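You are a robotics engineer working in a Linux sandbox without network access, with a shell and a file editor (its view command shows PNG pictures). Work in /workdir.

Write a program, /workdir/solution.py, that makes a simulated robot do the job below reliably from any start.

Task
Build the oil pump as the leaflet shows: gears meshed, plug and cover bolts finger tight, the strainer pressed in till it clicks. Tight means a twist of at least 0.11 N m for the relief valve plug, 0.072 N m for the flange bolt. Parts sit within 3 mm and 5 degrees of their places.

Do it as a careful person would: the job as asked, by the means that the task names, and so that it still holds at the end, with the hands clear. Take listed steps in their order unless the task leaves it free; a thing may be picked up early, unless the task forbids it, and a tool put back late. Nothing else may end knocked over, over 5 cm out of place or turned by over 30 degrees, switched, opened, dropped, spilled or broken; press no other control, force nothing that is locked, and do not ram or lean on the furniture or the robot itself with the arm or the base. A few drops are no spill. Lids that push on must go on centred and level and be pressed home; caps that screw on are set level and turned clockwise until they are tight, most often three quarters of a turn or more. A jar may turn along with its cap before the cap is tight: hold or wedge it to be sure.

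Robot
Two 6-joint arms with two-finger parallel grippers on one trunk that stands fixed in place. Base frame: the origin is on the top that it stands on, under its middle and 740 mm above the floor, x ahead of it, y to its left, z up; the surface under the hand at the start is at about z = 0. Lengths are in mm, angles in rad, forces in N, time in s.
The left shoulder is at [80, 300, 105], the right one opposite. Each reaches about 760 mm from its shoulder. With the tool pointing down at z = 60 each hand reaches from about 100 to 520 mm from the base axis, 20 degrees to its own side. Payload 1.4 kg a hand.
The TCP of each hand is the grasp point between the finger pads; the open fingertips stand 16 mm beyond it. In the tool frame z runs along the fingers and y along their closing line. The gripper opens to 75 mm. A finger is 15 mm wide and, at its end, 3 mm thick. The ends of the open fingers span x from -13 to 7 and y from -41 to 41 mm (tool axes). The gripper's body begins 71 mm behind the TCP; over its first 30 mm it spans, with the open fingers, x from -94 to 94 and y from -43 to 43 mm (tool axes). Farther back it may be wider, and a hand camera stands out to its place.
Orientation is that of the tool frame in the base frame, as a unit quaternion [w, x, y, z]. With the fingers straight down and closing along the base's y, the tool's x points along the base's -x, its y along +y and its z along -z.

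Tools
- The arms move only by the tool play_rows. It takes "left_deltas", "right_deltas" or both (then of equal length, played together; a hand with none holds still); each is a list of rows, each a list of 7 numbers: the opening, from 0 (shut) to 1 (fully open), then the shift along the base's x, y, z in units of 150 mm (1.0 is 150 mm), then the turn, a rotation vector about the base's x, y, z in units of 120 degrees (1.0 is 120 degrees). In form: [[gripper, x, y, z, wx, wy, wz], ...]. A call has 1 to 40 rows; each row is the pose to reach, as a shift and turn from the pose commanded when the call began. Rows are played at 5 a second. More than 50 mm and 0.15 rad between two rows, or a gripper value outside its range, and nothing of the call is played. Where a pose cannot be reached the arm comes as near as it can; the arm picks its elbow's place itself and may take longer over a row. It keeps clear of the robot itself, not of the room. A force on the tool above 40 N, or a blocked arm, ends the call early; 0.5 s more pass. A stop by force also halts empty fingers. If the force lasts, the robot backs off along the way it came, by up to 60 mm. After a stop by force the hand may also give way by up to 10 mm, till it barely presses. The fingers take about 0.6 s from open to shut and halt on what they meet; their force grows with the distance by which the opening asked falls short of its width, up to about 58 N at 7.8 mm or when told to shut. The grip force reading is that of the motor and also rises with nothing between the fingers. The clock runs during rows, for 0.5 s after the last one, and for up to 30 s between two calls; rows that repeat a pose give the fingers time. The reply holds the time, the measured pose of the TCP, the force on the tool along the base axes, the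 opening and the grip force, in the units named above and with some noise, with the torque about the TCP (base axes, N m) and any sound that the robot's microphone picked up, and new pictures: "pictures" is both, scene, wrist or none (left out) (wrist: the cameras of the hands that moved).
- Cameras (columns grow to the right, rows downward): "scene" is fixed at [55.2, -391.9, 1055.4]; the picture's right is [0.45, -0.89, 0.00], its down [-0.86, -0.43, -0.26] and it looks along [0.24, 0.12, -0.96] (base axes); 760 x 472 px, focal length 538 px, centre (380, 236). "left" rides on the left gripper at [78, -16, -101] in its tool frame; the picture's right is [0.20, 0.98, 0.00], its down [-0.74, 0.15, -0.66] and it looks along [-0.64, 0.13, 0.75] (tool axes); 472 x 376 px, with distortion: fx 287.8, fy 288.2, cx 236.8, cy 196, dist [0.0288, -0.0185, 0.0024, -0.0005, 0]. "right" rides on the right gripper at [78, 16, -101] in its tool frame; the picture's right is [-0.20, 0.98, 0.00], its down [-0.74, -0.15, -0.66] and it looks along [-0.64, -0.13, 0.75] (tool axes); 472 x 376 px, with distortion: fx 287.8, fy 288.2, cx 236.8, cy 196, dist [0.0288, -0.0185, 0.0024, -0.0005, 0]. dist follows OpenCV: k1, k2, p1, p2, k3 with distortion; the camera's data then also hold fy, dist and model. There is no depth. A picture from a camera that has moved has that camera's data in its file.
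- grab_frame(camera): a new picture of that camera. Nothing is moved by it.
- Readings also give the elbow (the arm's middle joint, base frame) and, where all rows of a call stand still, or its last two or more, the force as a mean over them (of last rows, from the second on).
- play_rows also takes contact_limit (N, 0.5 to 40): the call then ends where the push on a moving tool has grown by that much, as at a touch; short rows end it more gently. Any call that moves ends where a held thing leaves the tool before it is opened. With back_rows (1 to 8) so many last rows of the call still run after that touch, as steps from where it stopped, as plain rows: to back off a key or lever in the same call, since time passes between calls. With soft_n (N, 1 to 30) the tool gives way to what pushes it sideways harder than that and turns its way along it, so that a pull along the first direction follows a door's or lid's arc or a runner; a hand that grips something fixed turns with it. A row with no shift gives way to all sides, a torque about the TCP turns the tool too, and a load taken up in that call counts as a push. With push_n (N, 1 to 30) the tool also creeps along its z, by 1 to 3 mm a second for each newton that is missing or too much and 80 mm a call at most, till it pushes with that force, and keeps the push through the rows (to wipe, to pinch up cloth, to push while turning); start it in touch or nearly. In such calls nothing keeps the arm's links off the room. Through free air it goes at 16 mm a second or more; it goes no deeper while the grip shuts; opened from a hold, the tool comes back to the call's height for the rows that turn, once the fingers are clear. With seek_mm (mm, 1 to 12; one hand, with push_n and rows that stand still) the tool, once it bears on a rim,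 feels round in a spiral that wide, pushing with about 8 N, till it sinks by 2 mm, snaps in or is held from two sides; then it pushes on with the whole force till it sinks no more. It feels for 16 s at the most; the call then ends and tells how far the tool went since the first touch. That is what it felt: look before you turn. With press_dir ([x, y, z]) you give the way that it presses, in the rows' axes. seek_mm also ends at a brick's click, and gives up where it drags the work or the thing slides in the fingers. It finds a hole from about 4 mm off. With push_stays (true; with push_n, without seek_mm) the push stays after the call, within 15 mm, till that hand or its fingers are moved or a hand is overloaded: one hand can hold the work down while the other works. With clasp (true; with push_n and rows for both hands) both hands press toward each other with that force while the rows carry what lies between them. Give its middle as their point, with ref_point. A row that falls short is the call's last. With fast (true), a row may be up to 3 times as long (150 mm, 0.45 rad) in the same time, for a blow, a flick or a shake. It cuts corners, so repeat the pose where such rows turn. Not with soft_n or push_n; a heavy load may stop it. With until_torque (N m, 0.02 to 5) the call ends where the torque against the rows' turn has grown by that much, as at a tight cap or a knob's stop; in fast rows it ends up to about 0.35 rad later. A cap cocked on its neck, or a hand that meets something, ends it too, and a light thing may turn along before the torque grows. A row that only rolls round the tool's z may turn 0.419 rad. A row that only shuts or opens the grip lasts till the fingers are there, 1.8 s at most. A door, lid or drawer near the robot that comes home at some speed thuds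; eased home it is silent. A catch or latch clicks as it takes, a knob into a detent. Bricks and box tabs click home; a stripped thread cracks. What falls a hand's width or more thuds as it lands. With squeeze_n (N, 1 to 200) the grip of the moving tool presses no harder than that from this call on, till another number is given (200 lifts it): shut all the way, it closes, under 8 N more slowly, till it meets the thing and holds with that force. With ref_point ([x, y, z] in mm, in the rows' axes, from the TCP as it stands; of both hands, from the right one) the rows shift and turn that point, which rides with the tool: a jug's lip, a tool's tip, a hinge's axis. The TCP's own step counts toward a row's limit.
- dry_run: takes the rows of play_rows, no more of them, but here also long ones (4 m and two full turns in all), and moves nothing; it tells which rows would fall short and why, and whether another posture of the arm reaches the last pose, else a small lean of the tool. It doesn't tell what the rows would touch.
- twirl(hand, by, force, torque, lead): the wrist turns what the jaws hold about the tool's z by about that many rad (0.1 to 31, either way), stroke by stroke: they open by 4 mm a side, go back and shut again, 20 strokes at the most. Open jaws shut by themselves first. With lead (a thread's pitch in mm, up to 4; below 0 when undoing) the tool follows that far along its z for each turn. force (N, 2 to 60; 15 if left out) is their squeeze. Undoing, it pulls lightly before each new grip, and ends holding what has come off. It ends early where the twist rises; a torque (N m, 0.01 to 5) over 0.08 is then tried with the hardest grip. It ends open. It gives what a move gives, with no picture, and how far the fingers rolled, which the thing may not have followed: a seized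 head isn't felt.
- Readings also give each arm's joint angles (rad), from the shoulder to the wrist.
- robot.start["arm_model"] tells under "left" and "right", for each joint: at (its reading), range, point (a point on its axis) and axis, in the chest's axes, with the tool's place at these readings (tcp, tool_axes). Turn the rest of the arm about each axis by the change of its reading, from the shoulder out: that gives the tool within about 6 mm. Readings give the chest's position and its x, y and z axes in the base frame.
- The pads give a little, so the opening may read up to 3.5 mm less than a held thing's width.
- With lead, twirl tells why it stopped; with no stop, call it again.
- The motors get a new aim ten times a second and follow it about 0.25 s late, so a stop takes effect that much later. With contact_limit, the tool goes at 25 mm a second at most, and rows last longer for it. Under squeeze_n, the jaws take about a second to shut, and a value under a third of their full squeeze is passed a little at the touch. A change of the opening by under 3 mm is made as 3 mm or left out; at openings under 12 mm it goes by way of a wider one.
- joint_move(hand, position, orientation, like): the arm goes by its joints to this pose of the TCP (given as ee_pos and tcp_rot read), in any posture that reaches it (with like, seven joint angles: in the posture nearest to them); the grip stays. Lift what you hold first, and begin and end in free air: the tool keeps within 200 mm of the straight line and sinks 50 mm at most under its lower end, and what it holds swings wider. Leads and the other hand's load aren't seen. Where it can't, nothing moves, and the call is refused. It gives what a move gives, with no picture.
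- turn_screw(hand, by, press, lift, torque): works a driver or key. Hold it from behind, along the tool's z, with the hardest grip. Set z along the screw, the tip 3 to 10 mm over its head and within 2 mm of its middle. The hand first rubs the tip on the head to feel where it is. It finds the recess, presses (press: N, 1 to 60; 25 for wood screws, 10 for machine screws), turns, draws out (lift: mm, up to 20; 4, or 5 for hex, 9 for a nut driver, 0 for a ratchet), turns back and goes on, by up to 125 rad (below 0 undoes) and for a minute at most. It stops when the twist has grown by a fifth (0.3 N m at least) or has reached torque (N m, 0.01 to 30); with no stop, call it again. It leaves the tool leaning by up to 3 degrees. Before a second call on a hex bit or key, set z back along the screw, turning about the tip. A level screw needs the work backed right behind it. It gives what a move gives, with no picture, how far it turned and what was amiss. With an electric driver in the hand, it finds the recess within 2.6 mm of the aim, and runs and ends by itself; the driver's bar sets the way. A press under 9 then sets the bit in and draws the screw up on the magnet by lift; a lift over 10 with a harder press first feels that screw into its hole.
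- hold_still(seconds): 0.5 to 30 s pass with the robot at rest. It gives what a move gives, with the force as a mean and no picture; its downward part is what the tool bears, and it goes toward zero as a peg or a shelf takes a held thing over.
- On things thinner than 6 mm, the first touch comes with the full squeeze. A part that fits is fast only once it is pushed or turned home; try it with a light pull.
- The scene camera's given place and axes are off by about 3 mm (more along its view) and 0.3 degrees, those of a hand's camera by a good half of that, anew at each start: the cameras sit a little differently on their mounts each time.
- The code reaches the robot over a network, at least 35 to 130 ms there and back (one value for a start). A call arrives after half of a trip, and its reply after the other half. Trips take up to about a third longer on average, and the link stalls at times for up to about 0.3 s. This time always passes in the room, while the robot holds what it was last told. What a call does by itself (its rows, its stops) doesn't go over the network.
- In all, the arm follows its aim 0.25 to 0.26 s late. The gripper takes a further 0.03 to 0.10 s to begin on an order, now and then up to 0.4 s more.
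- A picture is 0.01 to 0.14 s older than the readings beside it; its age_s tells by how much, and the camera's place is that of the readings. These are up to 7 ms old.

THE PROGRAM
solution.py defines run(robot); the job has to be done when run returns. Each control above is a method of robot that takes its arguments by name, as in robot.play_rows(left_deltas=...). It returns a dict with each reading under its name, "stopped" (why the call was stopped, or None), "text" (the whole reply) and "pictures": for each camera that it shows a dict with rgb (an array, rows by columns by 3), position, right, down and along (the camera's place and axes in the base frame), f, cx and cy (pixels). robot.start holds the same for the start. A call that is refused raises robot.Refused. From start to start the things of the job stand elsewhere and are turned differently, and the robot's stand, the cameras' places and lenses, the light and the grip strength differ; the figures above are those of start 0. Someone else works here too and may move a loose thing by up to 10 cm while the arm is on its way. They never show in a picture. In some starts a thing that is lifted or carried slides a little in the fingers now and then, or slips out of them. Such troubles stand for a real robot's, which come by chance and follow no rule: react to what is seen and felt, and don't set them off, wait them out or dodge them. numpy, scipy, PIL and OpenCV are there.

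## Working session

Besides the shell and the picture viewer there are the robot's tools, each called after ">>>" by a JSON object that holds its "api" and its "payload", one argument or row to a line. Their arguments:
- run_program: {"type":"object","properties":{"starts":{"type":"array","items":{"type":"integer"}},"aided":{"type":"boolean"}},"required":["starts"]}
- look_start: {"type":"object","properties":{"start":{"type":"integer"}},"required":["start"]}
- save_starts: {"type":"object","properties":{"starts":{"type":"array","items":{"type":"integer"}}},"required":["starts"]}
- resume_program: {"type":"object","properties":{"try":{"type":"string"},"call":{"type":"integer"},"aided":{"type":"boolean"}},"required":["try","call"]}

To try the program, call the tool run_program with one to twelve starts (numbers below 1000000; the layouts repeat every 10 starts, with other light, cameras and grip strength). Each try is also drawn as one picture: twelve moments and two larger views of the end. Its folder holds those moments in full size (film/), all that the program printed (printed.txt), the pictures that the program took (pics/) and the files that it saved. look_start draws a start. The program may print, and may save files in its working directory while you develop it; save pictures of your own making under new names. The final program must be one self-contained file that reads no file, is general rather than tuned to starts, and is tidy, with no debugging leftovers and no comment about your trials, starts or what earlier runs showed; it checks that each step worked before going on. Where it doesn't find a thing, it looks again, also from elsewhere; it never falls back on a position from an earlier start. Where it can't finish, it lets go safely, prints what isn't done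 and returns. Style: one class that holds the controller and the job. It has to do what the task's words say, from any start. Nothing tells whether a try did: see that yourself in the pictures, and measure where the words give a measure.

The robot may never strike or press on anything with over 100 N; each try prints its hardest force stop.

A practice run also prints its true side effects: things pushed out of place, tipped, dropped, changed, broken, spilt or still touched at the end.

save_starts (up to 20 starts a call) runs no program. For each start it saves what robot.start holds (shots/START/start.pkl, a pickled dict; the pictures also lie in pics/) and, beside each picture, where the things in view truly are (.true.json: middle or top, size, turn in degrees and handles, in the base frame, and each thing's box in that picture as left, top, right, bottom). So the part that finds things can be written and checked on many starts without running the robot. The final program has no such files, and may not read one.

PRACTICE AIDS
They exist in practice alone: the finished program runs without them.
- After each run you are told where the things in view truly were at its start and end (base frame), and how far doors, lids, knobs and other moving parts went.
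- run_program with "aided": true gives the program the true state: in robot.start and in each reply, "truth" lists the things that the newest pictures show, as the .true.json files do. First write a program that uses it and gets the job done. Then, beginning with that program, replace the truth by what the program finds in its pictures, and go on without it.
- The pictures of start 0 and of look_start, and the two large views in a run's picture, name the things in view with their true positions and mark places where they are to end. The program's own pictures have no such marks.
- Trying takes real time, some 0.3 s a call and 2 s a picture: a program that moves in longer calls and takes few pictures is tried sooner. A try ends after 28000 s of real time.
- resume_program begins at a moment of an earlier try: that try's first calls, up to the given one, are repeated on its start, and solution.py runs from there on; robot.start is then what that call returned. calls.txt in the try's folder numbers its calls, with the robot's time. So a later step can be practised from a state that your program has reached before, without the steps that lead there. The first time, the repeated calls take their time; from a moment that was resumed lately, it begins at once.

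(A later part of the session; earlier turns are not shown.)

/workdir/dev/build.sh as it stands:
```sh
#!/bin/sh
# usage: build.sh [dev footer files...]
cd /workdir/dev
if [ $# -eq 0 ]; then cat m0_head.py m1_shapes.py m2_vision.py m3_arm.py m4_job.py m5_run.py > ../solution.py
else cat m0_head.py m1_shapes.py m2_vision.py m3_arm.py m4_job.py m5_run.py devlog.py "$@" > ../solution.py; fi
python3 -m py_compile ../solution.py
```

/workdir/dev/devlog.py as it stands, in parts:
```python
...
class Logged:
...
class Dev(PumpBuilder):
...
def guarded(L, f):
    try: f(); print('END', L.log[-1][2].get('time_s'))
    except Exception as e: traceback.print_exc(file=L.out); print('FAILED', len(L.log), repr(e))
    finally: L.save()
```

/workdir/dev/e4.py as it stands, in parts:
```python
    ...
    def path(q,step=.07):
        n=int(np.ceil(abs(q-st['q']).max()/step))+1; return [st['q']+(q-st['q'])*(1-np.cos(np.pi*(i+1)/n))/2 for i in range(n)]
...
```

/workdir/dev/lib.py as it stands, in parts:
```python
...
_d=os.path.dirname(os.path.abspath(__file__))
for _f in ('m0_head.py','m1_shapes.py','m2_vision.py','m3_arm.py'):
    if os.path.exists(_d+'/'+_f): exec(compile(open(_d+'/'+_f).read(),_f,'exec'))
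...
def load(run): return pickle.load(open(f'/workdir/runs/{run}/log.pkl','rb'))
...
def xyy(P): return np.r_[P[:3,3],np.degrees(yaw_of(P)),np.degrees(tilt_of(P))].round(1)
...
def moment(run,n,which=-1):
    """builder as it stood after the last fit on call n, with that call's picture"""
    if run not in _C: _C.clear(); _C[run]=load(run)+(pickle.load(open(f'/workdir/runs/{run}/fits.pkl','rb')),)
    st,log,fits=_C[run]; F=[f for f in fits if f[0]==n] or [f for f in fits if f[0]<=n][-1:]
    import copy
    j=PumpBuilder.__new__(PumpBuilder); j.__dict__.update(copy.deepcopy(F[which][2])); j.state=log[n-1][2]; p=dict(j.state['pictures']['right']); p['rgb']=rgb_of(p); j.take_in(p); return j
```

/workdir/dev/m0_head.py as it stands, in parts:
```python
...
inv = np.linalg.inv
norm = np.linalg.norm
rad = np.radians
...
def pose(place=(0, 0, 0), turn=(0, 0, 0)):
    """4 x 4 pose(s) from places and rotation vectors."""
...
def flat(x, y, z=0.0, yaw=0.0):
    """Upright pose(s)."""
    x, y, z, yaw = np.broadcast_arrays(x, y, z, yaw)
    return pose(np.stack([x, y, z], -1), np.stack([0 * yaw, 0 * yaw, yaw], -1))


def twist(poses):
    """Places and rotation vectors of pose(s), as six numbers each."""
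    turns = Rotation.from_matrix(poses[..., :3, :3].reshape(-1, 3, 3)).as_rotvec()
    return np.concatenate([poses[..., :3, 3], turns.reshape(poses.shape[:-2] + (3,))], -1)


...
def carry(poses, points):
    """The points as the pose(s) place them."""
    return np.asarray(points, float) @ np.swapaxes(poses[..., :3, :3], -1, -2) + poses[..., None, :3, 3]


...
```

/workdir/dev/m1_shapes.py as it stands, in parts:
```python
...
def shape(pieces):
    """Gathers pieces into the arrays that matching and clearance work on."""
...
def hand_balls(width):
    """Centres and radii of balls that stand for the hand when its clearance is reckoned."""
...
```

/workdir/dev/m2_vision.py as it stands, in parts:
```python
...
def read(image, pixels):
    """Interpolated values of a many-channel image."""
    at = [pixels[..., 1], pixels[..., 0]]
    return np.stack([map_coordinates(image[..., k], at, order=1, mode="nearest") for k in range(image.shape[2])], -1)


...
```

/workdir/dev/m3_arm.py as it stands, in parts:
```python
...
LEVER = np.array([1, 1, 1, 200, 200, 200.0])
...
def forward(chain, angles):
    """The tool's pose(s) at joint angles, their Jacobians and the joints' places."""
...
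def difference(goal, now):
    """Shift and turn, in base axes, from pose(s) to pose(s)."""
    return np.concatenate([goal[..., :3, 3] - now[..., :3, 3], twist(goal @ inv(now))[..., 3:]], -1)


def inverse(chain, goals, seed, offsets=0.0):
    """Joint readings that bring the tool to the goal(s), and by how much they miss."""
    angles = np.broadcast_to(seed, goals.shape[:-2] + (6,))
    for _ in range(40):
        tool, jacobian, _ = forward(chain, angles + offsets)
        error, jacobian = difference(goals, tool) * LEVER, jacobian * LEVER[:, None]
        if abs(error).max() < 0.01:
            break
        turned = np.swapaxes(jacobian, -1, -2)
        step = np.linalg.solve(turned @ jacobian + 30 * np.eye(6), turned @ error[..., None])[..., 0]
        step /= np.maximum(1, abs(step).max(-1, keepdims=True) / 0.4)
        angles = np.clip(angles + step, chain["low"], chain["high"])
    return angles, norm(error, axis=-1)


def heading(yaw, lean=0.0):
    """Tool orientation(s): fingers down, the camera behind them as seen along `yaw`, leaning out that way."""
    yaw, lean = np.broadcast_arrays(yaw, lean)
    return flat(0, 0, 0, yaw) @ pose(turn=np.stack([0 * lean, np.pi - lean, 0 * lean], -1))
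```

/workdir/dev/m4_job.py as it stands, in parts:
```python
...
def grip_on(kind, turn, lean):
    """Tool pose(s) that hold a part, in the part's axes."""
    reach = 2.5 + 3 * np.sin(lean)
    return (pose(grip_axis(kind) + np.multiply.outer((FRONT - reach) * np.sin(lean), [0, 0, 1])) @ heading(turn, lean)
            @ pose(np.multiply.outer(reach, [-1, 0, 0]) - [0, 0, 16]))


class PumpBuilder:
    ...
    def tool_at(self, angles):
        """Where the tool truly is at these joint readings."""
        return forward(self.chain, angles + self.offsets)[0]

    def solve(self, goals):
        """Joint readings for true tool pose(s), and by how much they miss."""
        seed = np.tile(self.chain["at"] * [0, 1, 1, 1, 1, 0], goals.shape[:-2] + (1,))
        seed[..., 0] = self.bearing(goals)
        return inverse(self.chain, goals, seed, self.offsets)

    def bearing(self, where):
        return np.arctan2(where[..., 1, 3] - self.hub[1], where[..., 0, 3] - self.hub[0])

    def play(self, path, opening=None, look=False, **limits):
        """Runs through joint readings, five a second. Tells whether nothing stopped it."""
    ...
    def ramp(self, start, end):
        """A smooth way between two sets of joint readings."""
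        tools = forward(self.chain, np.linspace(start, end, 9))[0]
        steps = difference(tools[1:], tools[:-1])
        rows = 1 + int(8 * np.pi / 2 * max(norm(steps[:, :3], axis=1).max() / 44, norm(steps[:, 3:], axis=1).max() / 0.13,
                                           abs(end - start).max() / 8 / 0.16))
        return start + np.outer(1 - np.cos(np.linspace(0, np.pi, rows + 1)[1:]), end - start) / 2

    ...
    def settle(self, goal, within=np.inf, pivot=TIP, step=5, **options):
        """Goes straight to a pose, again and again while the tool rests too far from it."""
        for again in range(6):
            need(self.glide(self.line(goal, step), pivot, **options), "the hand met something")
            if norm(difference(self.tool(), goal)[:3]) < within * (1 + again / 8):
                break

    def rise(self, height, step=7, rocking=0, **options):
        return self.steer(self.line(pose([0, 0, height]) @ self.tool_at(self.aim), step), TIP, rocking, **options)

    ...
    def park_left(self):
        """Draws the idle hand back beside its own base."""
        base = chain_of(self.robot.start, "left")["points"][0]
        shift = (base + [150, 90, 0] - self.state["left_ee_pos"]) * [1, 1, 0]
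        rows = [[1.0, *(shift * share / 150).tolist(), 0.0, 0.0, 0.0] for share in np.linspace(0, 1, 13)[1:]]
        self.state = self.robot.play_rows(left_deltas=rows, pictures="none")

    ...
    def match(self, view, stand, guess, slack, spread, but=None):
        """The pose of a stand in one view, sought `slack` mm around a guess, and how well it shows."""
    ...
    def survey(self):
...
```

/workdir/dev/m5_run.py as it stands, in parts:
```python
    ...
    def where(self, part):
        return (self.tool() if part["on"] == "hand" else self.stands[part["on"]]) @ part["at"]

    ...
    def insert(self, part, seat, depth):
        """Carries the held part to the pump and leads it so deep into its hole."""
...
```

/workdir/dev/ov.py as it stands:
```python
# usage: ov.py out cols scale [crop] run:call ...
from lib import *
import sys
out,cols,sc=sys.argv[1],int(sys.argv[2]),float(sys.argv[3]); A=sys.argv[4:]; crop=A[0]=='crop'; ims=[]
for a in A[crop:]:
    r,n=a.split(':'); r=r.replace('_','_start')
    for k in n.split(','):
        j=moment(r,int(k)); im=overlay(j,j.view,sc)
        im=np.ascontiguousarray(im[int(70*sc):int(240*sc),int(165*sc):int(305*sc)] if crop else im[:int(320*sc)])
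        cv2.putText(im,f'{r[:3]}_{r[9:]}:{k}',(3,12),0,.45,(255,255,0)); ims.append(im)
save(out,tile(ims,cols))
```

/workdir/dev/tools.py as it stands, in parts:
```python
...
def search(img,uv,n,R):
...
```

View /workdir/v/a.png

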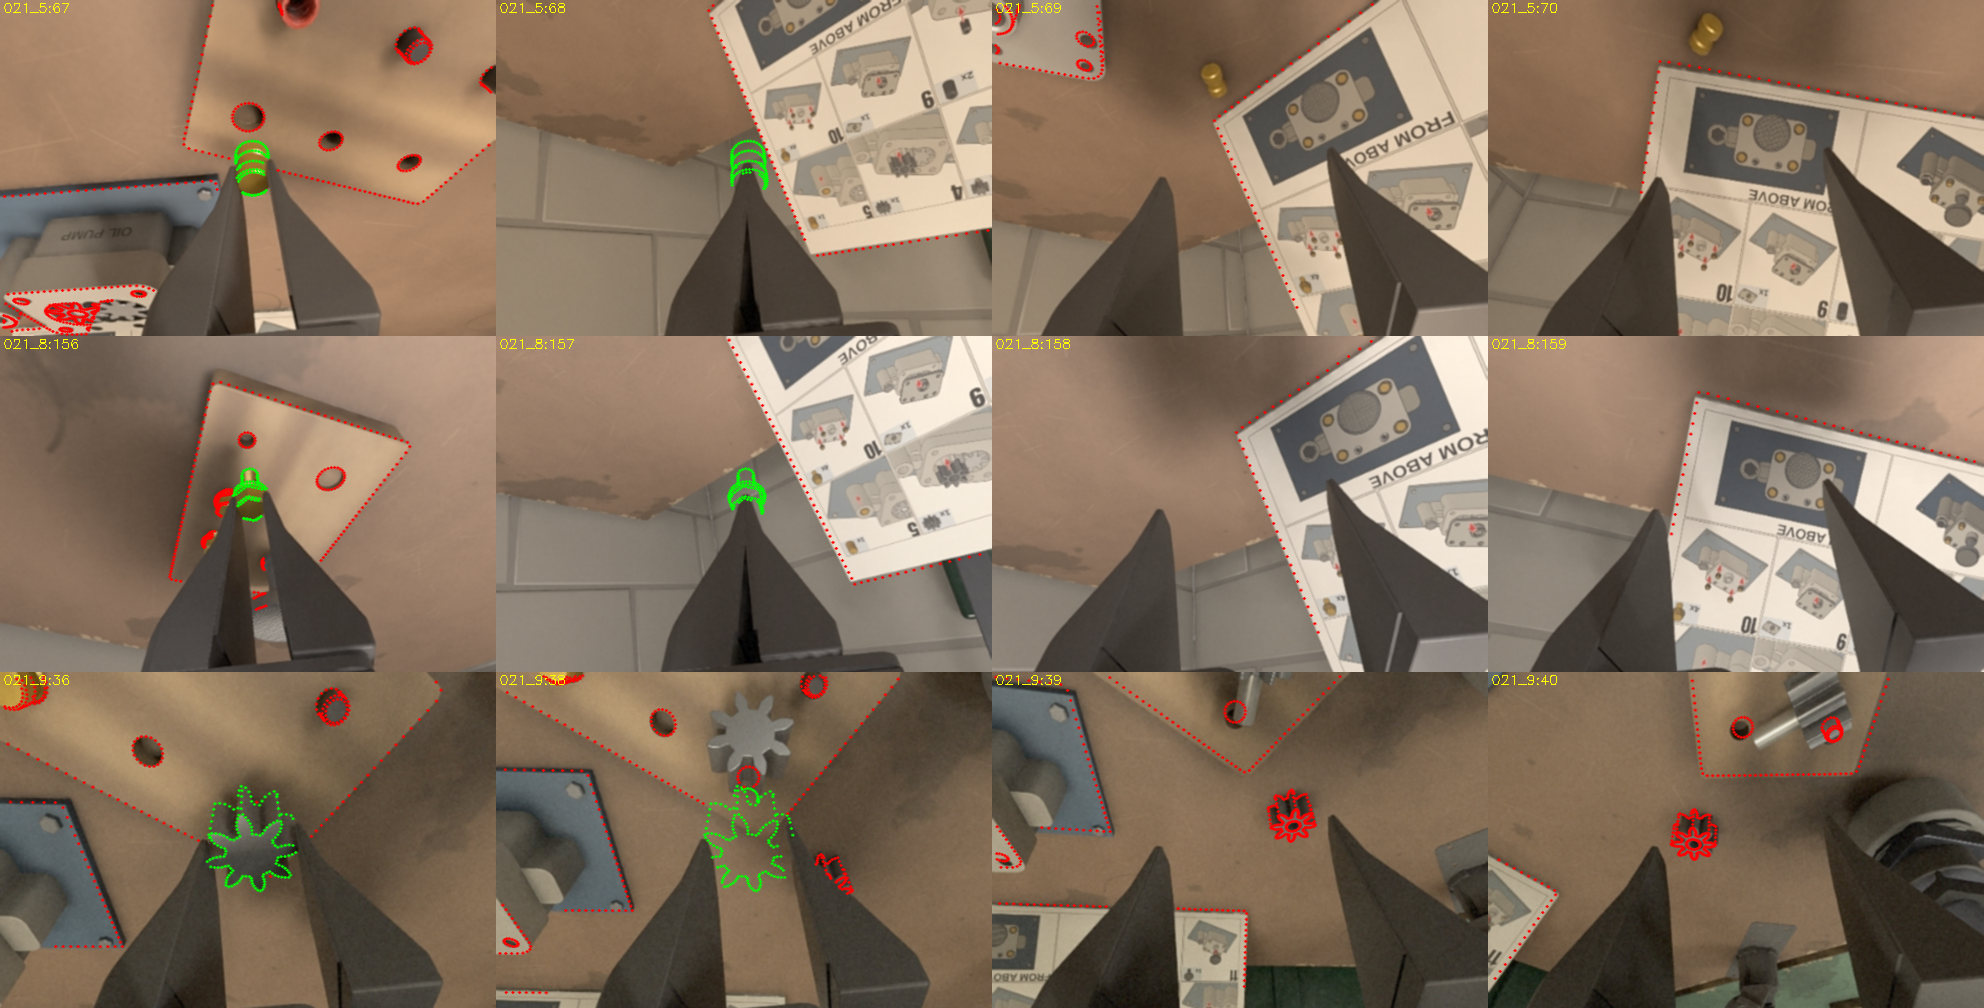

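```bash
cd /workdir/dev; python3 -c "
from lib import *
np.set_printoptions(precision=2)
st,log=load('021_start1')
for n in range(147,157): r=log[n-1][2]; print(n,r['right_ee_pos'],r['right_joint angles'],r['right_force'])
"; rm ../v/a.png; python3 ov.py a.png 4 0.9 021_7:45 021_1:149,156 021_2:155
```

```text
147 [523.2, -197.4, 123.0] [0.223, 0.853, 0.0, 0.6, 1.442, 1.484, -0.389] [8.8, 3.5, 2.9]
148 [545.5, -186.9, 45.9] [0.234, 0.908, 0.0, 0.815, 1.173, 1.485, -0.389] [-0.8, -1.0, 2.9]
149 [552.2, -183.2, 45.2] [0.239, 0.897, 0.0, 0.841, 1.121, 1.494, -0.384] [10.0, 1.9, 7.6]
150 [551.3, -182.0, 41.9] [0.246, 0.869, 0.0, 0.908, 1.068, 1.506, -0.38] [2.4, -2.4, 21.4]
151 [550.9, -182.3, 41.4] [0.246, 0.859, 0.0, 0.927, 1.052, 1.508, -0.38] [-2.0, -2.7, 22.6]
152 [550.2, -182.3, 40.5] [0.246, 0.864, 0.0, 0.923, 1.059, 1.503, -0.38] [-3.3, -5.0, 23.7]
153 [549.3, -181.9, 39.0] [0.248, 0.867, 0.0, 0.922, 1.063, 1.51, -0.379] [-1.8, -5.2, 25.6]
154 [549.1, -182.0, 37.7] [0.248, 0.873, 0.0, 0.915, 1.068, 1.504, -0.379] [1.8, -4.6, 28.0]
155 [548.8, -181.9, 34.9] [0.248, 0.876, 0.0, 0.918, 1.065, 1.504, -0.379] [-1.8, -5.8, 25.9]
156 [540.6, -171.8, 33.5] [0.253, 0.881, 0.0, 0.915, 1.089, 1.457, -0.358] [-6.2, -1.6, 26.6]
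```

View /workdir/v/a.png

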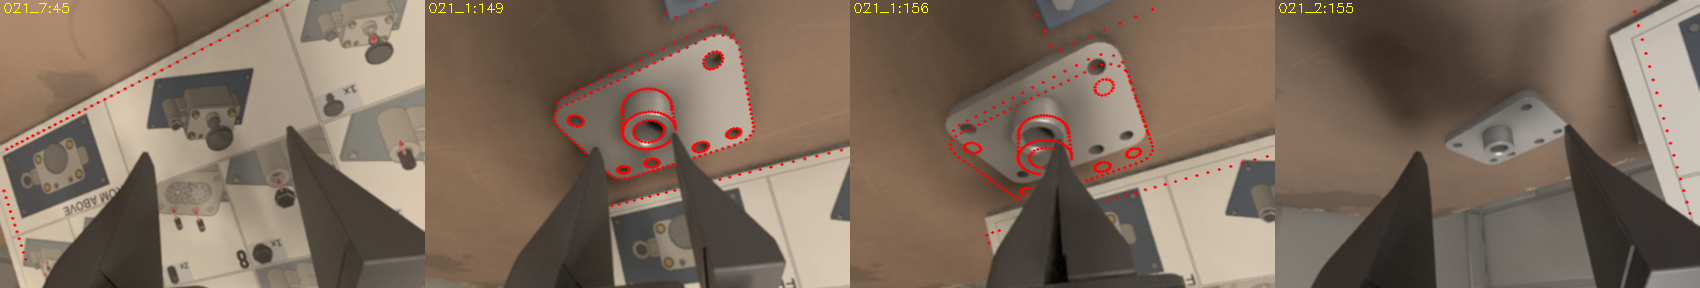

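```bash
cd /workdir/dev; python3 -c "
from lib import *
np.set_printoptions(precision=2)
st,log=load('021_start7')
for n in range(44,47): r=log[n-1][2]; print(n,r['right_ee_pos'],r['right_tcp_rot'],r['right_joint angles'],len(log[n-1][1]['right_deltas']))
j=moment('021_start7',44); print(xyy(j.stands['idler gear']),j.bench)
p=[q for q in j.parts if q['kind']=='idler gear'][0]
goal=j.where(p)@grip_on('idler gear',0.,0.); g=goal @ pose([0, 0, max(45, 115 - goal[2, 3]) / goal[2, 2]]); print(goal,g,j.solve(g))
"; grep -c . ../runs/021_start4/notes.txt; python3 - <<'E'
import sys; sys.path.insert(0,'/workdir/dev')
from lib import *
for s in (1,2,3,4,5,6,7,8,9,20):
    st,log=load(f'021_start{s}'); last={}; out=[]
    for n,(nm,k,r) in enumerate(log,1):
        if not r.get('pictures'): continue
        for t in r.get('truth',[]):
            if t['name'] in ('pump leaflet','bolt block','wide parts block') or (t['name'] in('pump cover','idler gear') and t['foot_top_z'][0]<1):
                c=np.r_[t['centre'][:2],t['yaw']]
                if t['name'] in last and abs(c-last[t['name']]).max()>1.5: out.append(f"{n}:{t['name'][5:10]}{(c-last[t['name']]).astype(int)}")
                last[t['name']]=c
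    print(s,*out)
E
```

```text
44 [355.7, -139.5, 123.0] [0.0, -0.386, 0.922, -0.013] [0.543, 0.422, 0.0, 1.323, 1.401, 1.597, -0.25] 5
45 [383.3, 85.1, 132.0] [0.155, -0.31, 0.935, 0.08] [0.862, 0.99, 0.0, 0.314, 1.491, 1.593, 0.215] 11
46 [376.0, 76.6, 142.6] [0.154, -0.311, 0.935, 0.08] [0.86, 0.869, 0.0, 0.503, 1.422, 1.592, 0.216] 1
[330.3  28.1  -4.7  36.7   0.7] -3.023445701475445
[[ -0.8   -0.6    0.01 331.96]
 [ -0.6    0.8    0.01  29.35]
 [ -0.01  -0.    -1.    26.3 ]
 [  0.     0.     0.     1.  ]] [[ -0.8   -0.6    0.01 331.11]
 [ -0.6    0.8    0.01  28.72]
 [ -0.01  -0.    -1.   115.  ]
 [  0.     0.     0.     1.  ]] (array([0.86, 1.01, 0.28, 1.51, 1.59, 0.22]), np.float64(106.13947585375134))
372
1 168:cover[13  6  2] 170:cover[9 1 1] 245:block[ 2 -1  1]
2 106:block[ 4  0 -3] 151:cover[77 58  1] 176:cover[ 5  2 -5] 287:block[2 0 0]
3
4 47:leafl[ 2 -1  0] 51:leafl[ 1 -2  0]
5 243:block[ 2 -1 -1]
6 252:block[2 0 0]
7
8 139:cover[-2  0  0]
9 164:parts[ 1 11 -5] 282:block[ 2 -1  2]
20
```

```bash
cd /workdir/dev; python3 - <<'E'
s=open('m3_arm.py').read()
a=s.index('def inverse('); b=s.index('def heading(')
s=s[:a]+'''def inverse(chain, goals, seed, offsets=0.0, lever=LEVER):
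    """Joint readings that bring the tool to the goal(s), or as near as they can, and by how much they miss."""
    angles = np.broadcast_to(seed, goals.shape[:-2] + (6,))
    for _ in range(30):
        tool, jacobian, _ = forward(chain, angles + offsets)
        error, rows = difference(goals, tool) * lever, np.swapaxes(jacobian, -1, -2) * lever
        if abs(error).max() < 0.01:
            break
        damping = (30 + 30 * norm(error, axis=-1))[..., None, None] * np.eye(6)
        for _ in range(2):
            step = np.linalg.solve(rows @ np.swapaxes(rows, -1, -2) + damping, rows @ error[..., None])[..., 0]
            rows = rows * np.where(step > 0, angles < chain["high"], angles > chain["low"])[..., None]
        step /= np.maximum(1, abs(step).max(-1, keepdims=True) / 0.4)
        angles = np.clip(angles + step, chain["low"], chain["high"])
    return angles, norm(error, axis=-1)


'''+s[b:]
open('m3_arm.py','w').write(s)
E
python3 -c "
from lib import *
import time
j=moment('021_start7',44)
p=[q for q in j.parts if q['kind']=='idler gear'][0]
goal=j.where(p)@grip_on('idler gear',0.,0.); g=goal @ pose([0, 0, max(45, 115 - goal[2, 3]) / goal[2, 2]]); print(j.solve(g))
rng=np.random.default_rng(0)
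q=rng.uniform([-.5,-.4,.2,-1.2,.5,-2],[1.3,1.3,2.4,1.5,2.6,2],(3000,6)); T=j.tool_at(q); ok=(T[:,2,3]>0)&(T[:,2,3]<200)&(T[:,2,2]<-.3)&(norm(T[:,:2,3]-j.hub,axis=1)>150)
t=time.time(); a,m=j.solve(T[ok]); print(ok.sum(),(m>.3).sum(),(abs(a-q[ok]).max(1)>.02).sum(),time.time()-t); print(q[ok][m>.3][:8])
for lean in range(0,80,10):
  for z in (10,80):
    r=np.arange(300,800,5.); a,m=j.solve(flat(60+r,-300,z)@heading(0,rad(lean))@pose([0,0,-16])); k=(m<.3); print(lean,z,r[k].max(),r[k&(a[:,2]>.5)].max(),end=' | ')
  print()
"
cat > x16.py <<'E'
def run(robot):
    L=Logged(robot)
    def go():
        j=Dev(L); j.kind='x'; j.park_left(); j.survey(); out=[]
        at=np.array([390,-440]); b=j.bearing(pose([*at,0]))
        cases=[(0,45,0),(0,55,0),(0,65,0),(0,75,0),(0,62,30),(0,62,-30),(0,70,90),(0,70,-90),(0,70,60),(0,70,-60),(90,45,180),(90,55,180),(90,65,180),(-90,55,180),(0,0,0)]
        for az,lean,roll in cases:
            R=heading(b+rad(az),rad(lean))@flat(0,0,0,rad(roll))
            low=(carry(R,hand_balls(20)[:,:3])[:,2]-hand_balls(20)[:,3]).min()
            g=pose([*at,j.bench-low+6])@R
            if j.solve(g)[1]>1: print('unreachable',az,lean,roll); continue
            j.play(j.ramp(j.aim,j.solve(pose([0,0,60])@g)[0]),opening=.27); j.settle(g,step=15)
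            f0=j.state['right_force'][2]
            for k in range(14):
                before=j.tool()[2,3]; ok=j.rise(-5,2.5,.5); f=j.state['right_force'][2]
                if not ok or f>14: break
            T=j.tool(); n=-T[2,:3]; d=T[2,3]-j.bench
            print(az,lean,roll,'n',np.round(n,2).tolist(),'d %.1f model %.1f f %.0f'%(d,-low,f),ok); out.append((n,d,f))
            j.rise(70,15)
        pickle.dump(out,open('support.pkl','wb'))
    guarded(L,go)
E
./build.sh x16.py
```

```text
(array([0.86, 0.76, 0.81, 1.51, 1.59, 0.22]), np.float64(12.877624362743159))
518 0 3 0.06611967086791992
[]
0 10 460.0 460.0 | 0 80 405.0 405.0 | 
10 10 510.0 505.0 | 10 80 475.0 475.0 | 
20 10 555.0 550.0 | 20 80 525.0 520.0 | 
30 10 600.0 595.0 | 30 80 575.0 570.0 | 
40 10 650.0 645.0 | 40 80 625.0 620.0 | 
50 10 690.0 685.0 | 50 80 670.0 665.0 | 
60 10 730.0 725.0 | 60 80 715.0 710.0 | 
70 10 760.0 755.0 | 70 80 750.0 745.0 | 
```

>>> {"api": "run_program", "payload": {
  "starts": [3],
  "aided": true
}}

```text
start 3: the program ran to its end; ended at 241 s after 105 calls; force stops 2, the hardest at 47 N; side effects: none; picture: runs/022_start3/film.png
truly, at the start (base frame, mm): idler spindle middle [186.0, -115.0, 30.0], turned -61.0 degrees; drive gear middle [160.0, -66.0, 33.0], turned -61.0 degrees; idler gear middle [308.0, 31.0, 13.0], turned -21.0 degrees; relief plunger middle [211.0, -158.0, 25.0], turned -61.0 degrees; relief spring middle [160.0, -186.0, 25.0], turned -61.0 degrees; pump cover middle [562.0, -174.0, 13.0], turned -56.0 degrees; dowel middle [109.0, -95.0, 24.0], turned -61.0 degrees; dowel middle [133.0, -138.0, 24.0], turned -61.0 degrees; relief valve plug middle [550.0, -327.0, 27.0], turned -40.0 degrees; oil strainer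 middle [614.0, -383.0, 44.0], turned -40.0 degrees; flange bolt middle [506.0, -365.0, 25.0], turned -40.0 degrees; flange bolt middle [537.0, -391.0, 25.0], turned -23.0 degrees; flange bolt middle [567.0, -416.0, 25.0], turned -6.0 degrees; flange bolt middle [598.0, -442.0, 25.0], turned 11.0 degrees; pump leaflet middle [561.0, 79.0, 133.0], turned -44.0 degrees; wide parts block middle [160.0, -124.0, 11.0], turned -61.0 degrees
truly, at the end (base frame, mm): idler spindle middle [186.0, -115.0, 30.0], turned -61.0 degrees; drive gear middle [160.0, -66.0, 33.0], turned -61.0 degrees; idler gear middle [308.0, 31.0, 13.0], turned -21.0 degrees; relief plunger middle [211.0, -158.0, 25.0], turned -61.0 degrees; relief spring middle [160.0, -186.0, 25.0], turned -61.0 degrees; pump cover middle [562.0, -174.0, 13.0], turned -56.0 degrees; dowel middle [109.0, -95.0, 24.0], turned -61.0 degrees; dowel middle [133.0, -138.0, 24.0], turned -61.0 degrees; relief valve plug middle [550.0, -327.0, 27.0], turned -40.0 degrees; oil strainer middle [614.0, -383.0, 44.0], turned -40.0 degrees; flange bolt middle [506.0, -365.0, 25.0], turned -40.0 degrees; flange bolt middle [537.0, -391.0, 25.0], turned -23.0 degrees; flange bolt middle [567.0, -416.0, 25.0], turned -6.0 degrees; flange bolt middle [598.0, -442.0, 25.0], turned 11.0 degrees; bolt block middle [573.0, -378.0, 11.0], turned -40.0 degrees; wide parts block middle [160.0, -124.0, 11.0], turned -61.0 degrees
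0 45 0 n [0.72, 0.01, 0.7] d 14.0 model 16.1 f 24 True
0 55 0 n [0.83, 0.01, 0.56] d 23.4 model 31.4 f 30 True
0 65 0 n [0.91, 0.0, 0.42] d 48.9 model 53.6 f 26 True
0 75 0 n [0.97, 0.01, 0.24] d 75.1 model 74.9 f 4 False
0 62 30 n [0.77, -0.46, 0.44] d 24.6 model 30.7 f 21 True
0 62 -30 n [0.76, 0.47, 0.45] d 36.5 model 44.8 f 31 True
0 70 90 n [0.03, -0.96, 0.27] d 27.9 model 31.1 f 15 True
0 70 -90 n [0.01, 0.97, 0.26] d 28.7 model 31.1 f 17 True
0 70 60 n [0.52, -0.83, 0.22] d 26.8 model 26.6 f 7 False
0 70 -60 n [0.4, 0.88, 0.27] d 38.5 model 40.8 f 15 True
90 45 180 n [-0.71, -0.01, 0.71] d 29.2 model 21.8 f 17 True
90 55 180 n [-0.82, -0.01, 0.57] d 47.7 model 41.7 f 14 True
unreachable 90 65 180
-90 55 180 n [-0.84, -0.0, 0.54] d 49.2 model 41.7 f 15 True
0 0 0 n [0.04, 0.02, 1.0] d 14.6 model 16.0 f 18 True
END 241.4
```

```bash
cd /workdir/dev
python3 - <<'E'
from lib import *
np.set_printoptions(precision=1)
for s in (1,2,3,4,5,6,7,8,9,20):
    F=pickle.load(open(f'../runs/021_start{s}/fits.pkl','rb')); seq={}
    for n,w,S in F:
        if w[0]!='part': continue
        h=[(i,p) for i,p in enumerate(S['parts']) if p['on']=='hand' and p['kind']==w[1]]
        if h: seq.setdefault((h[0][0],w[1]),[]).append((n,w[2],h[0][1]['at']))
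    out=[]
    for (i,k),v in seq.items():
        d=twist(inv(v[0][2])@v[-1][2])*[1,1,1,57,57,57]; sh=[x[1] for x in v]
        if norm(d[:3])>1.5 or norm(d[3:5])>3 or min(sh)<.55: out.append(f'\n   {k} {v[0][0]}-{v[-1][0]} {d} {np.round(sh[:8],1)}')
    print(s,*out)
E
```

```text
1 
   drive gear 36-45 [ 6.7 -0.2 -1.5 -0.5 -9.2 -0.5] [0.8 0.9 0.5 0.6 0.6 0.6 0.7 0.7] 
   spring 86-91 [ 2.6  1.1  0.2  0.2 -0.6  0.6] [0.  0.9 0.9 1.  0.8] 
   dowel 138-143 [ 0.4 -0.1 -0.1 -0.3 -0.8 -0. ] [0.5 0.8 0.6 0.6 0.6] 
   cover 168-195 [ 0.1 -0.4  0.3 -0.5  5.  -5.4] [0.1 0.2 0.2 0.3 0.2 0.2 0.1 0.2]
2 
   spring 86-90 [ 2.1  1.4  0.1  0.2 -0.3  0.6] [0.  1.  1.  0.9]
3 
   spring 78-82 [ 2.1  0.9  0.1  0.1 -0.3  0.9] [0.  1.  1.  0.9] 
   dowel 113-119 [ 0.3 -0.2 -0.1  0.  -1.  -0.2] [0.7 0.7 0.6 0.5 0.6 0.7]
4 
   drive gear 35-40 [-0.7 -0.2 -1.6 -0.4 -0.1  0.2] [0.8 0.9 0.7 0.7 0.8] 
   spring 77-81 [ 2.1  1.2  0.   0.2 -0.6 -0.1] [0.  0.9 1.  1. ]
5 
   spring 76-80 [ 2.5  1.8  0.2  0.3 -0.6  0.6] [0.  0.9 1.  0.9]
6 
   spring 79-83 [ 2.1  1.   0.2  0.3 -0.6  0.9] [0.  0.9 1.  0.9]
7 
   spring 167-172 [ 2.1  1.6  0.2  0.2 -0.1  0.4] [0.  1.  1.  1.  0.9]
8 
   spring 79-83 [ 2.2  1.2  0.2  0.2 -0.4  0.2] [0.  1.  1.  0.9] 
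   dowel 113-119 [ 0.5  0.4 -0.2  0.3 -1.1  0.4] [0.5 0.8 0.7 0.5 0.8 0.6] 
   strainer 246-250 [-2.7 -0.3 -0.7 -0.6  1.5  1. ] [0.7 0.7 0.7 0.5]
9 
   spring 77-81 [ 2.3  1.8  0.1  0.3 -0.5  0.6] [0.  1.  0.9 0.9] 
   dowel 162-174 [ 1.5 -0.4 -0.1  0.2 -3.6  0.5] [0.7 0.7 0.7 0.8 0.7 0.8 0.7 0.7] 
   bolt 238-259 [-0.1 -0.2  2.3 -0.1 -0.7  1.9] [0.5 0.5 0.7 0.7 0.8 0.8 0.8 0.7]
20 
   spring 79-85 [ 2.7  1.4  0.2  0.3 -0.5  0.3] [0.  1.  1.  1.  1.  0.9]
```

```bash
cd /workdir/dev; cat > stats.py <<'E'
import re,sys,glob,numpy as np
np.set_printoptions(suppress=True,precision=1,linewidth=200)
D={}
for f in sorted(glob.glob(f'/workdir/runs/{sys.argv[1]}_start*/notes.txt')):
    kind=None; last=None; cnt={}
    for l in open(f):
        m=re.match(r'\[(\d+)\|(\d+)\] (\S+) (.*)',l)
        if not m: continue
        if m[3]=='=====': kind=m[4]; last=None; nh=ns=0; continue
        v=re.search(r'\[([^\]]*)\]',m[4])
        if m[3] in('sunk','hover','seated','shut'):
            x=np.array(v[1].split(),float)
            if m[3]=='sunk':
                last=x; ns+=1; z=re.search(r'z\[(-?\d+)',l); zt=z and int(z[1])
            if m[3]=='hover': nh+=1
            if m[3]=='shut': D.setdefault((kind,'shut'),[]).append(np.r_[x,float(m[4].split()[0])])
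            if m[3]=='seated': D.setdefault((kind,'seated'),[]).append(np.r_[x,10*float(m[4].split()[0])])
        if m[3] in('seated','proud') and last is not None: D.setdefault((kind,'sunk'),[]).append(np.r_[last,(zt or np.nan)-last[2],nh,ns]); last=None
for w in ('shut','sunk','seated'):
  for (k,t),v in D.items():
    if t==w: v=np.array(v); print(t,k.ljust(10),len(v),np.nanmedian(v,0),'sd',np.nanstd(v,0))
E
python3 stats.py 021; rm -f ../v/a.png; for s in 4; do grep -E "=====|sunk|seated|proud" ../runs/021_start$s/notes.txt | cut -c1-14 | tr '\n' ' '; done
```

```text
shut spindle    10 [ 0.  -0.1 -0.1 -0.1  0.  -0.1 10.5] sd [0.4 0.3 0.4 0.1 0.1 0.1 0.1]
shut drive gear 10 [ 0.1 -0.1  0.2  0.   0.  -0.1 39.1] sd [0.5 0.1 0.7 0.2 0.2 0.1 0.1]
shut idler gear 9 [ 0.4  0.1  0.3  0.1  0.1 -0.1 38.9] sd [0.9 0.1 0.7 0.2 0.2 0.2 0.1]
shut plunger    10 [ 0.2  0.1 -0.1 -0.1  0.2 -0.1 14.1] sd [0.7 0.2 0.5 0.1 0.1 0.1 0.1]
shut spring     10 [-0.3  0.1 -0.2  0.1  0.1  0.  12.6] sd [0.3 0.3 0.5 0.1 0.2 0.1 0.1]
shut plug       10 [-0.8 -0.1 -0.2 -0.1 -0.2 -0.1 21. ] sd [1.7 0.3 1.6 0.2 0.3 0.2 0.1]
shut dowel      20 [ 0.  -0.2  0.1  0.   0.1 -0.1  8.5] sd [1.8 0.3 0.8 0.1 0.4 0.2 0.1]
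shut cover      12 [-0.4 -0.1  0.5  0.1 -0.3  0.1 26.9] sd [19.3  2.4  6.8  0.8  0.8  1.1 11.7]
shut bolt       41 [-0.6  0.   0.   0.   0.1 -0.1 11.8] sd [1.  0.5 1.  0.2 0.3 0.2 0.5]
shut strainer   10 [-0.3  0.   0.1 -0.1  0.2 -0.1 55.6] sd [0.8 0.1 0.6 0.4 0.2 0.9 0.6]
sunk spindle    10 [  0.1  -0.1 -11.2   0.    0.1   0.   46.5   2.    2. ] sd [0.3 0.1 1.  0.1 0.2 0.1 0.5 0.7 0. ]
sunk drive gear 9 [  0.9  -0.2 -13.6  -0.1   0.    0.1  48.    3.    2. ] sd [0.6 0.1 0.7 0.1 0.2 0.1 0.8 0.9 0.3]
sunk idler gear 9 [  0.4   0.  -11.6   0.   -0.1  -0.1  73.6   1.    2. ] sd [0.4 0.3 0.9 0.1 0.2 0.1 0.7 0.5 0. ]
sunk plunger    9 [ 0.9  0.  -9.4 -0.2 -0.2  0.  73.3  2.   2. ] sd [0.4 0.2 0.6 0.2 0.1 0.2 0.5 1.5 0.3]
sunk spring     10 [  0.   -0.1 -13.2   0.   -0.1   0.   72.7   1.    2. ] sd [0.8 0.2 0.9 0.1 0.2 0.1 0.3 0.7 0. ]
sunk plug       10 [ 0.6 -0.1 -0.7 -0.1 -0.2 -0.1 72.7  1.5  1. ] sd [0.4 0.1 0.5 0.1 0.2 0.1 0.5 0.5 0. ]
sunk dowel      20 [ 0.5  0.  -7.6  0.  -0.1  0.  72.5  2.   1. ] sd [0.2 0.3 1.  0.2 0.2 0.1 0.5 1.4 0.4]
sunk bolt       32 [ 1.2 -0.6 -9.9 -0.1 -0.2 -0.1 81.7  1.   1. ] sd [0.8 0.6 0.5 0.1 0.3 0.2 0.8 2.4 1.7]
sunk cover      8 [ 0.6  0.5 -7.6 -0.1  0.1 -0.1 80.4  2.   1. ] sd [0.2 0.4 0.7 0.2 0.2 0.1 0.5 0.8 0. ]
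sunk strainer   8 [  3.9  -0.6 -15.7   0.1  -1.9   0.1  99.7   1.    5. ] sd [1.5 0.5 0.9 0.2 0.4 0.1 1.1 0.9 0.6]
seated spindle    10 [-0.1  0.1  0.2  0.   0.   0.   8.8] sd [0.2 0.  0.3 0.  0.  0.  0.2]
seated drive gear 9 [ 0.2 -0.1 -0.7 -0.1  0.   0.   9. ] sd [0.3 0.2 0.7 0.1 0.  0.3 0.2]
seated idler gear 9 [ 0.   0.2 -0.3  0.   0.   0.   8.8] sd [0.2 0.2 0.4 0.  0.1 0.4 0.2]
seated plug       10 [ 0.2 -0.1 -0.7 -0.1  0.2  0.1  8.1] sd [0.3 0.1 0.3 0.  0.  0.6 0.4]
seated dowel      20 [ 0.  -0.1 -0.6  0.   0.   0.   6.8] sd [0.1 0.1 0.3 0.  0.  0.  0.6]
seated bolt       32 [ 0.8 -0.4 -0.6  0.   0.1  0.3  8.3] sd [0.3 0.6 0.7 0.  0.1 1.6 0.4]
seated cover      8 [ 1.1  0.9 -0.6 -0.3  0.2 -0.1  7.9] sd [0.5 0.3 0.3 0.1 0.1 0.3 0.3]
seated strainer   8 [ 1.8 -0.9 -1.9 -0.1  0.   0.   6.8] sd [0.6 0.5 0.4 0.1 0.3 0.1 0.3]
[16|41] =====  [27|82] sunk 6 [28|85] sunk 1 [30|88] seated [30|88] =====  [41|118] sunk  [42|121] sunk  [44|124] seate [44|124] ===== [56|157] sunk  [57|160] sunk  [59|162] seate [59|162] ===== [69|194] sunk  [70|196] sunk  [72|199] proud [72|199] ===== [82|225] sunk  [83|228] sunk  [85|231] proud [85|231] ===== [95|255] sunk  [97|258] seate [105|277] ==== [116|315] sunk [118|318] seat [118|318] ==== [130|356] sunk [132|359] seat [132|359] ==== [142|387] sunk [144|390] seat [144|390] ==== [155|422] sunk [157|425] seat [165|443] ==== [176|477] sunk [178|480] seat [187|502] ==== [197|532] sunk [199|535] seat [207|554] ==== [220|594] sunk [222|597] seat [232|621] ==== [242|651] sunk [243|654] sunk [244|656] sunk [245|659] sunk [246|662] sunk [249|667] seat 
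```

```bash
cd /workdir/dev; g(){ awk -F'[][|]' -v a=$2 -v b=$3 '$2+0>=a && $2+0<=b' ../runs/021_start$1/notes.txt | cut -c1-130; }; g 9 85 94; echo; g 9 195 200; echo; g 3 170 178; python3 ov.py a.png 4 1 021_9:86,94,200 021_3:178
```

```text
[85|229] see pump 0.77 [ 0.1 -0.4 -0.4 -0.4  0.5 -0.1]
[85|229] proud 0.00 T[421, -211] z[37, 63] y-77 t0
[85|229] ===== plug
[85|229] grip plug [60. 14.] 4.68
[86|232] see bolt block 0.27 [ 8.8  0.2  5.7  0.3 -0.2 -4.1]
[86|232] MOVED bolt block False
[91|243] grip plug [60. 14.] 5.27
[92|252] see bolt block 0.62 [10.6 -2.4  8.4 -0.5 -0.6 -0.1]
[92|252] grip plug [60. 20.] 6.12
[92|252] part plug 0.71 [-0.   0.3  0.2  0.   0.  29.7] 125
[92|252] grip plug [ 0. 20.] 5.31
[94|258] see bolt block 0.34 [-7.   0.6 -1.1  0.1  0.6 -2.1]
[94|258] TROUBLE the bolt block has moved

[196|510] see bolt block 0.69 [-1.6 -0.1 -1.2 -0.1  0.2 -0.4]
[196|510] shut 11.80 56.30 [-4.1  0.5 -2.6 -0.3 -0.7  0. ] T[523, -371] z[11, 39] y-43 t4
[196|510] part bolt 0.79 [ 0.2  0.6 -0.1 -0.4  0.6 -0.3] 100
[198|514] part bolt 0.69 [-0.6  0.4 -0.   0.3 -1.3 -0.3] 120
[199|518] see pump 0.68 [-10.8  -5.4  -5.6  -0.8   1.7   0.4]
[199|518] part bolt 0.88 [ 0.1 -0.2 -0.1  0.4 -0.7  0.5] 120
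[200|522] see pump 0.20 [ 4.2 -0.2  0.7 -0.1 -0.3  0.2]
[200|522] TROUBLE GAVE UP the pump is not to be seen T[403, -164] z[80, 106] y-15 t2

[171|442] ===== bolt
[171|442] grip bolt [60. 14.] 5.01
[172|446] see bolt block 0.75 [ 2.8 -2.1 -1.8 -0.9  0.  -0.2]
[172|446] grip bolt [60. 14.] 5.01
[172|446] part bolt 0.77 [  0.1   0.1   0.    0.   -0.  -12.6] 125
[172|446] grip bolt [60. 14.] 4.37
[174|451] see bolt block 0.79 [-0.8  2.2 -1.6 -0.9  0.2  0.1]
[174|451] part bolt 0.81 [ 0.1 -0.   0.  -0.  -0.  -0.9] 123
[178|460] see bolt block 0.70 [-0.1  0.5  0.5 -0.  -0.  -0. ]
[178|460] shut 15.10 51.20 [-0.3 -0.3  1.2 -0.1  0.1 -0.1] T[538, -390] z[13, 39] y-26 t0
[178|460] TROUBLE the fingers did not shut on the bolt
```

View /workdir/v/a.png

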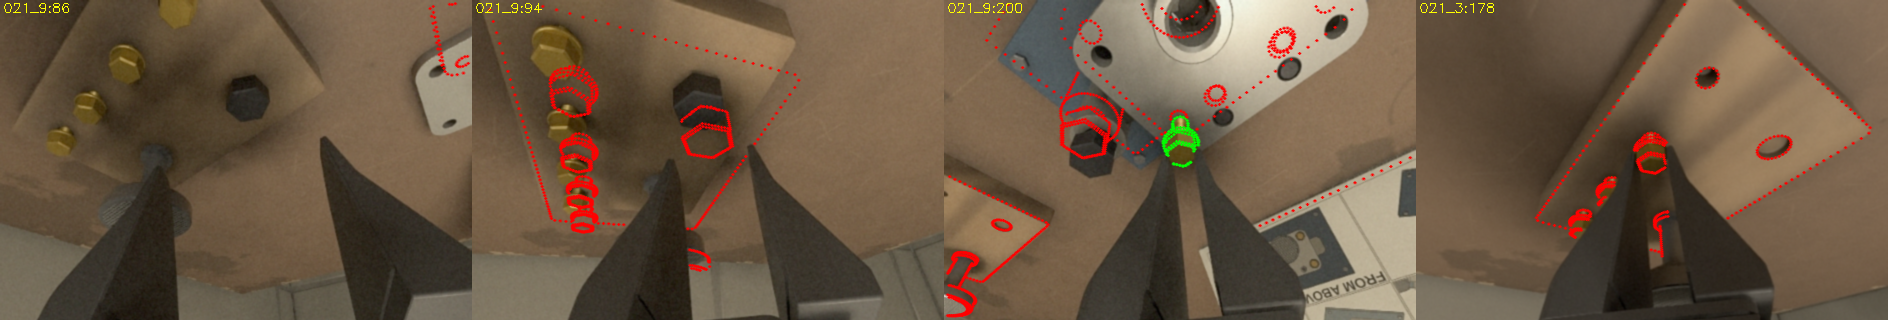

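```bash
cd /workdir/dev; cat > seestat.py <<'E'
import re,sys,glob,numpy as np
np.set_printoptions(suppress=True,precision=1,linewidth=200)
for f in sorted(glob.glob(f'/workdir/runs/{sys.argv[1]}_start*/notes.txt')):
    D={}; bad=[]
    for l in open(f):
        m=re.match(r'\[(\d+)\|(\d+)\] see (\D+) ([\d.]+) \[(.*)\]',l)
        if m:
            x=np.r_[float(m[4]),np.array(m[5].split(),float)]; D.setdefault(m[3],[]).append(x)
            if np.linalg.norm(x[1:4])>7: bad.append(f'{m[1]}:{m[3][:2]}{x[0]:.2f}{x[1:4].round().astype(int).tolist()}'.replace(' ',''))
    print(f.split('/')[3],*[f"{k[:5]} {np.percentile(np.array(v)[:,0],10):.2f}/{np.median(np.array(v)[:,0]):.2f}" for k,v in D.items()]); print('     ',*bad[:9])
E
python3 seestat.py 021; grep -h calibrated ../runs/021_start*/notes.txt; nproc
```

```text
021_start1 parts 0.78/0.83 pump 0.49/0.79 idler 0.90/0.92 bolt  0.64/0.70 cover 0.16/0.83
      225:pu0.00[-14,0,-4] 280:pu0.28[8,0,-2]
021_start2 parts 0.75/0.84 pump 0.46/0.86 idler 0.87/0.92 bolt  0.63/0.71 cover 0.12/0.78
      154:co0.09[18,0,4] 155:co0.11[-4,-18,2] 161:co0.14[13,-8,2] 167:co0.92[14,1,10] 169:co0.78[-8,2,4] 179:co0.90[10,-1,11] 257:bo0.41[15,-10,0] 263:bo0.64[5,-4,5]
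021_start20 parts 0.80/0.84 pump 0.69/0.83 idler 0.90/0.91 bolt  0.69/0.74 cover 0.80/0.82
     
021_start3 parts 0.80/0.84 pump 0.67/0.83 idler 0.92/0.93 bolt  0.65/0.71 cover 0.78/0.82
     
021_start4 parts 0.79/0.83 pump 0.71/0.83 idler 0.71/0.74 bolt  0.65/0.72 cover 0.79/0.79
     
021_start5 parts 0.79/0.85 pump 0.68/0.82 idler 0.91/0.91 bolt  0.68/0.75 cover 0.85/0.85
      68:pu0.00[-14,0,-4]
021_start6 parts 0.81/0.84 pump 0.73/0.83 idler 0.91/0.92 bolt  0.68/0.72 cover 0.81/0.83
     
021_start7 parts 0.77/0.85 pump 0.65/0.70 idler 0.00/0.00 bolt  0.69/0.72 cover 0.72/0.74
      45:id0.00[-5,-20,-6] 51:id0.00[-5,-20,-6] 57:id0.00[-5,-20,-6] 63:id0.00[-5,-20,-6] 71:id0.00[-5,-20,-6] 77:id0.00[-5,-20,-6] 83:id0.00[-5,-20,-6] 89:id0.00[-5,-20,-6] 97:id0.00[-5,-20,-6]
021_start8 parts 0.78/0.85 pump 0.61/0.84 idler 0.90/0.91 bolt  0.69/0.72 cover 0.76/0.78
      157:pu0.00[-14,0,-4] 161:bo0.73[7,-2,-1]
021_start9 parts 0.76/0.82 pump 0.60/0.70 idler 0.90/0.91 bolt  0.62/0.70 cover 0.81/0.82
      86:bo0.27[9,0,6] 92:bo0.62[11,-2,8] 94:bo0.34[-7,1,-1] 97:bo0.68[-11,4,-1] 109:pu0.16[2,8,4] 192:bo0.70[6,-3,7] 199:pu0.68[-11,-5,-6] 218:pu0.85[12,6,1] 241:pu0.68[-7,-1,-7]
[10|28] calibrated [  0.    0.4   1.4  -9.1 -15.5  48.4] -8.16 [  80.    18.1 -100.4]
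[10|26] calibrated [  0.   -0.1   1.7  64.2 -25.4 -99.5] -6.16 [ 77.1  14.1 -96. ]
[10|27] calibrated [   0.    -0.2    0.8  -38.4  -70.1 -283.3] -3.67 [  77.6   15.6 -100. ]
[10|28] calibrated [   0.     0.1    0.5  -25.3   67.2 -235.5] -3.10 [  77.4   16.4 -101.2]
[10|28] calibrated [  0.    0.1   1.3 -10.4  -6.5 222.2] -5.20 [  82.2   19.1 -100.9]
[10|28] calibrated [  0.   -0.1   0.1 -38.3 131.5 -85.6] -2.44 [ 79.9  14.7 -99.4]
[10|27] calibrated [  0.    0.3   0.6 -81.5 -44.9  48.3] -5.24 [ 76.7  15.9 -99.7]
[10|28] calibrated [  0.    0.1   0.3 -43.4 -68.5 -16.1] -3.02 [  80.8   15.1 -100.9]
[10|28] calibrated [   0.     0.4    0.6  -20.3  -14.5 -122.4] -4.93 [  78.4   15.3 -100.4]
[10|28] calibrated [ 0.  -0.3  1.8 58.6 39.7 58.7] -4.50 [ 76.6  15.  -97.2]
2
```

```bash
cd /workdir/dev; python3 ov.py a.png 3 1.35 021_9:199,218,241
```

```text
(no output)
```

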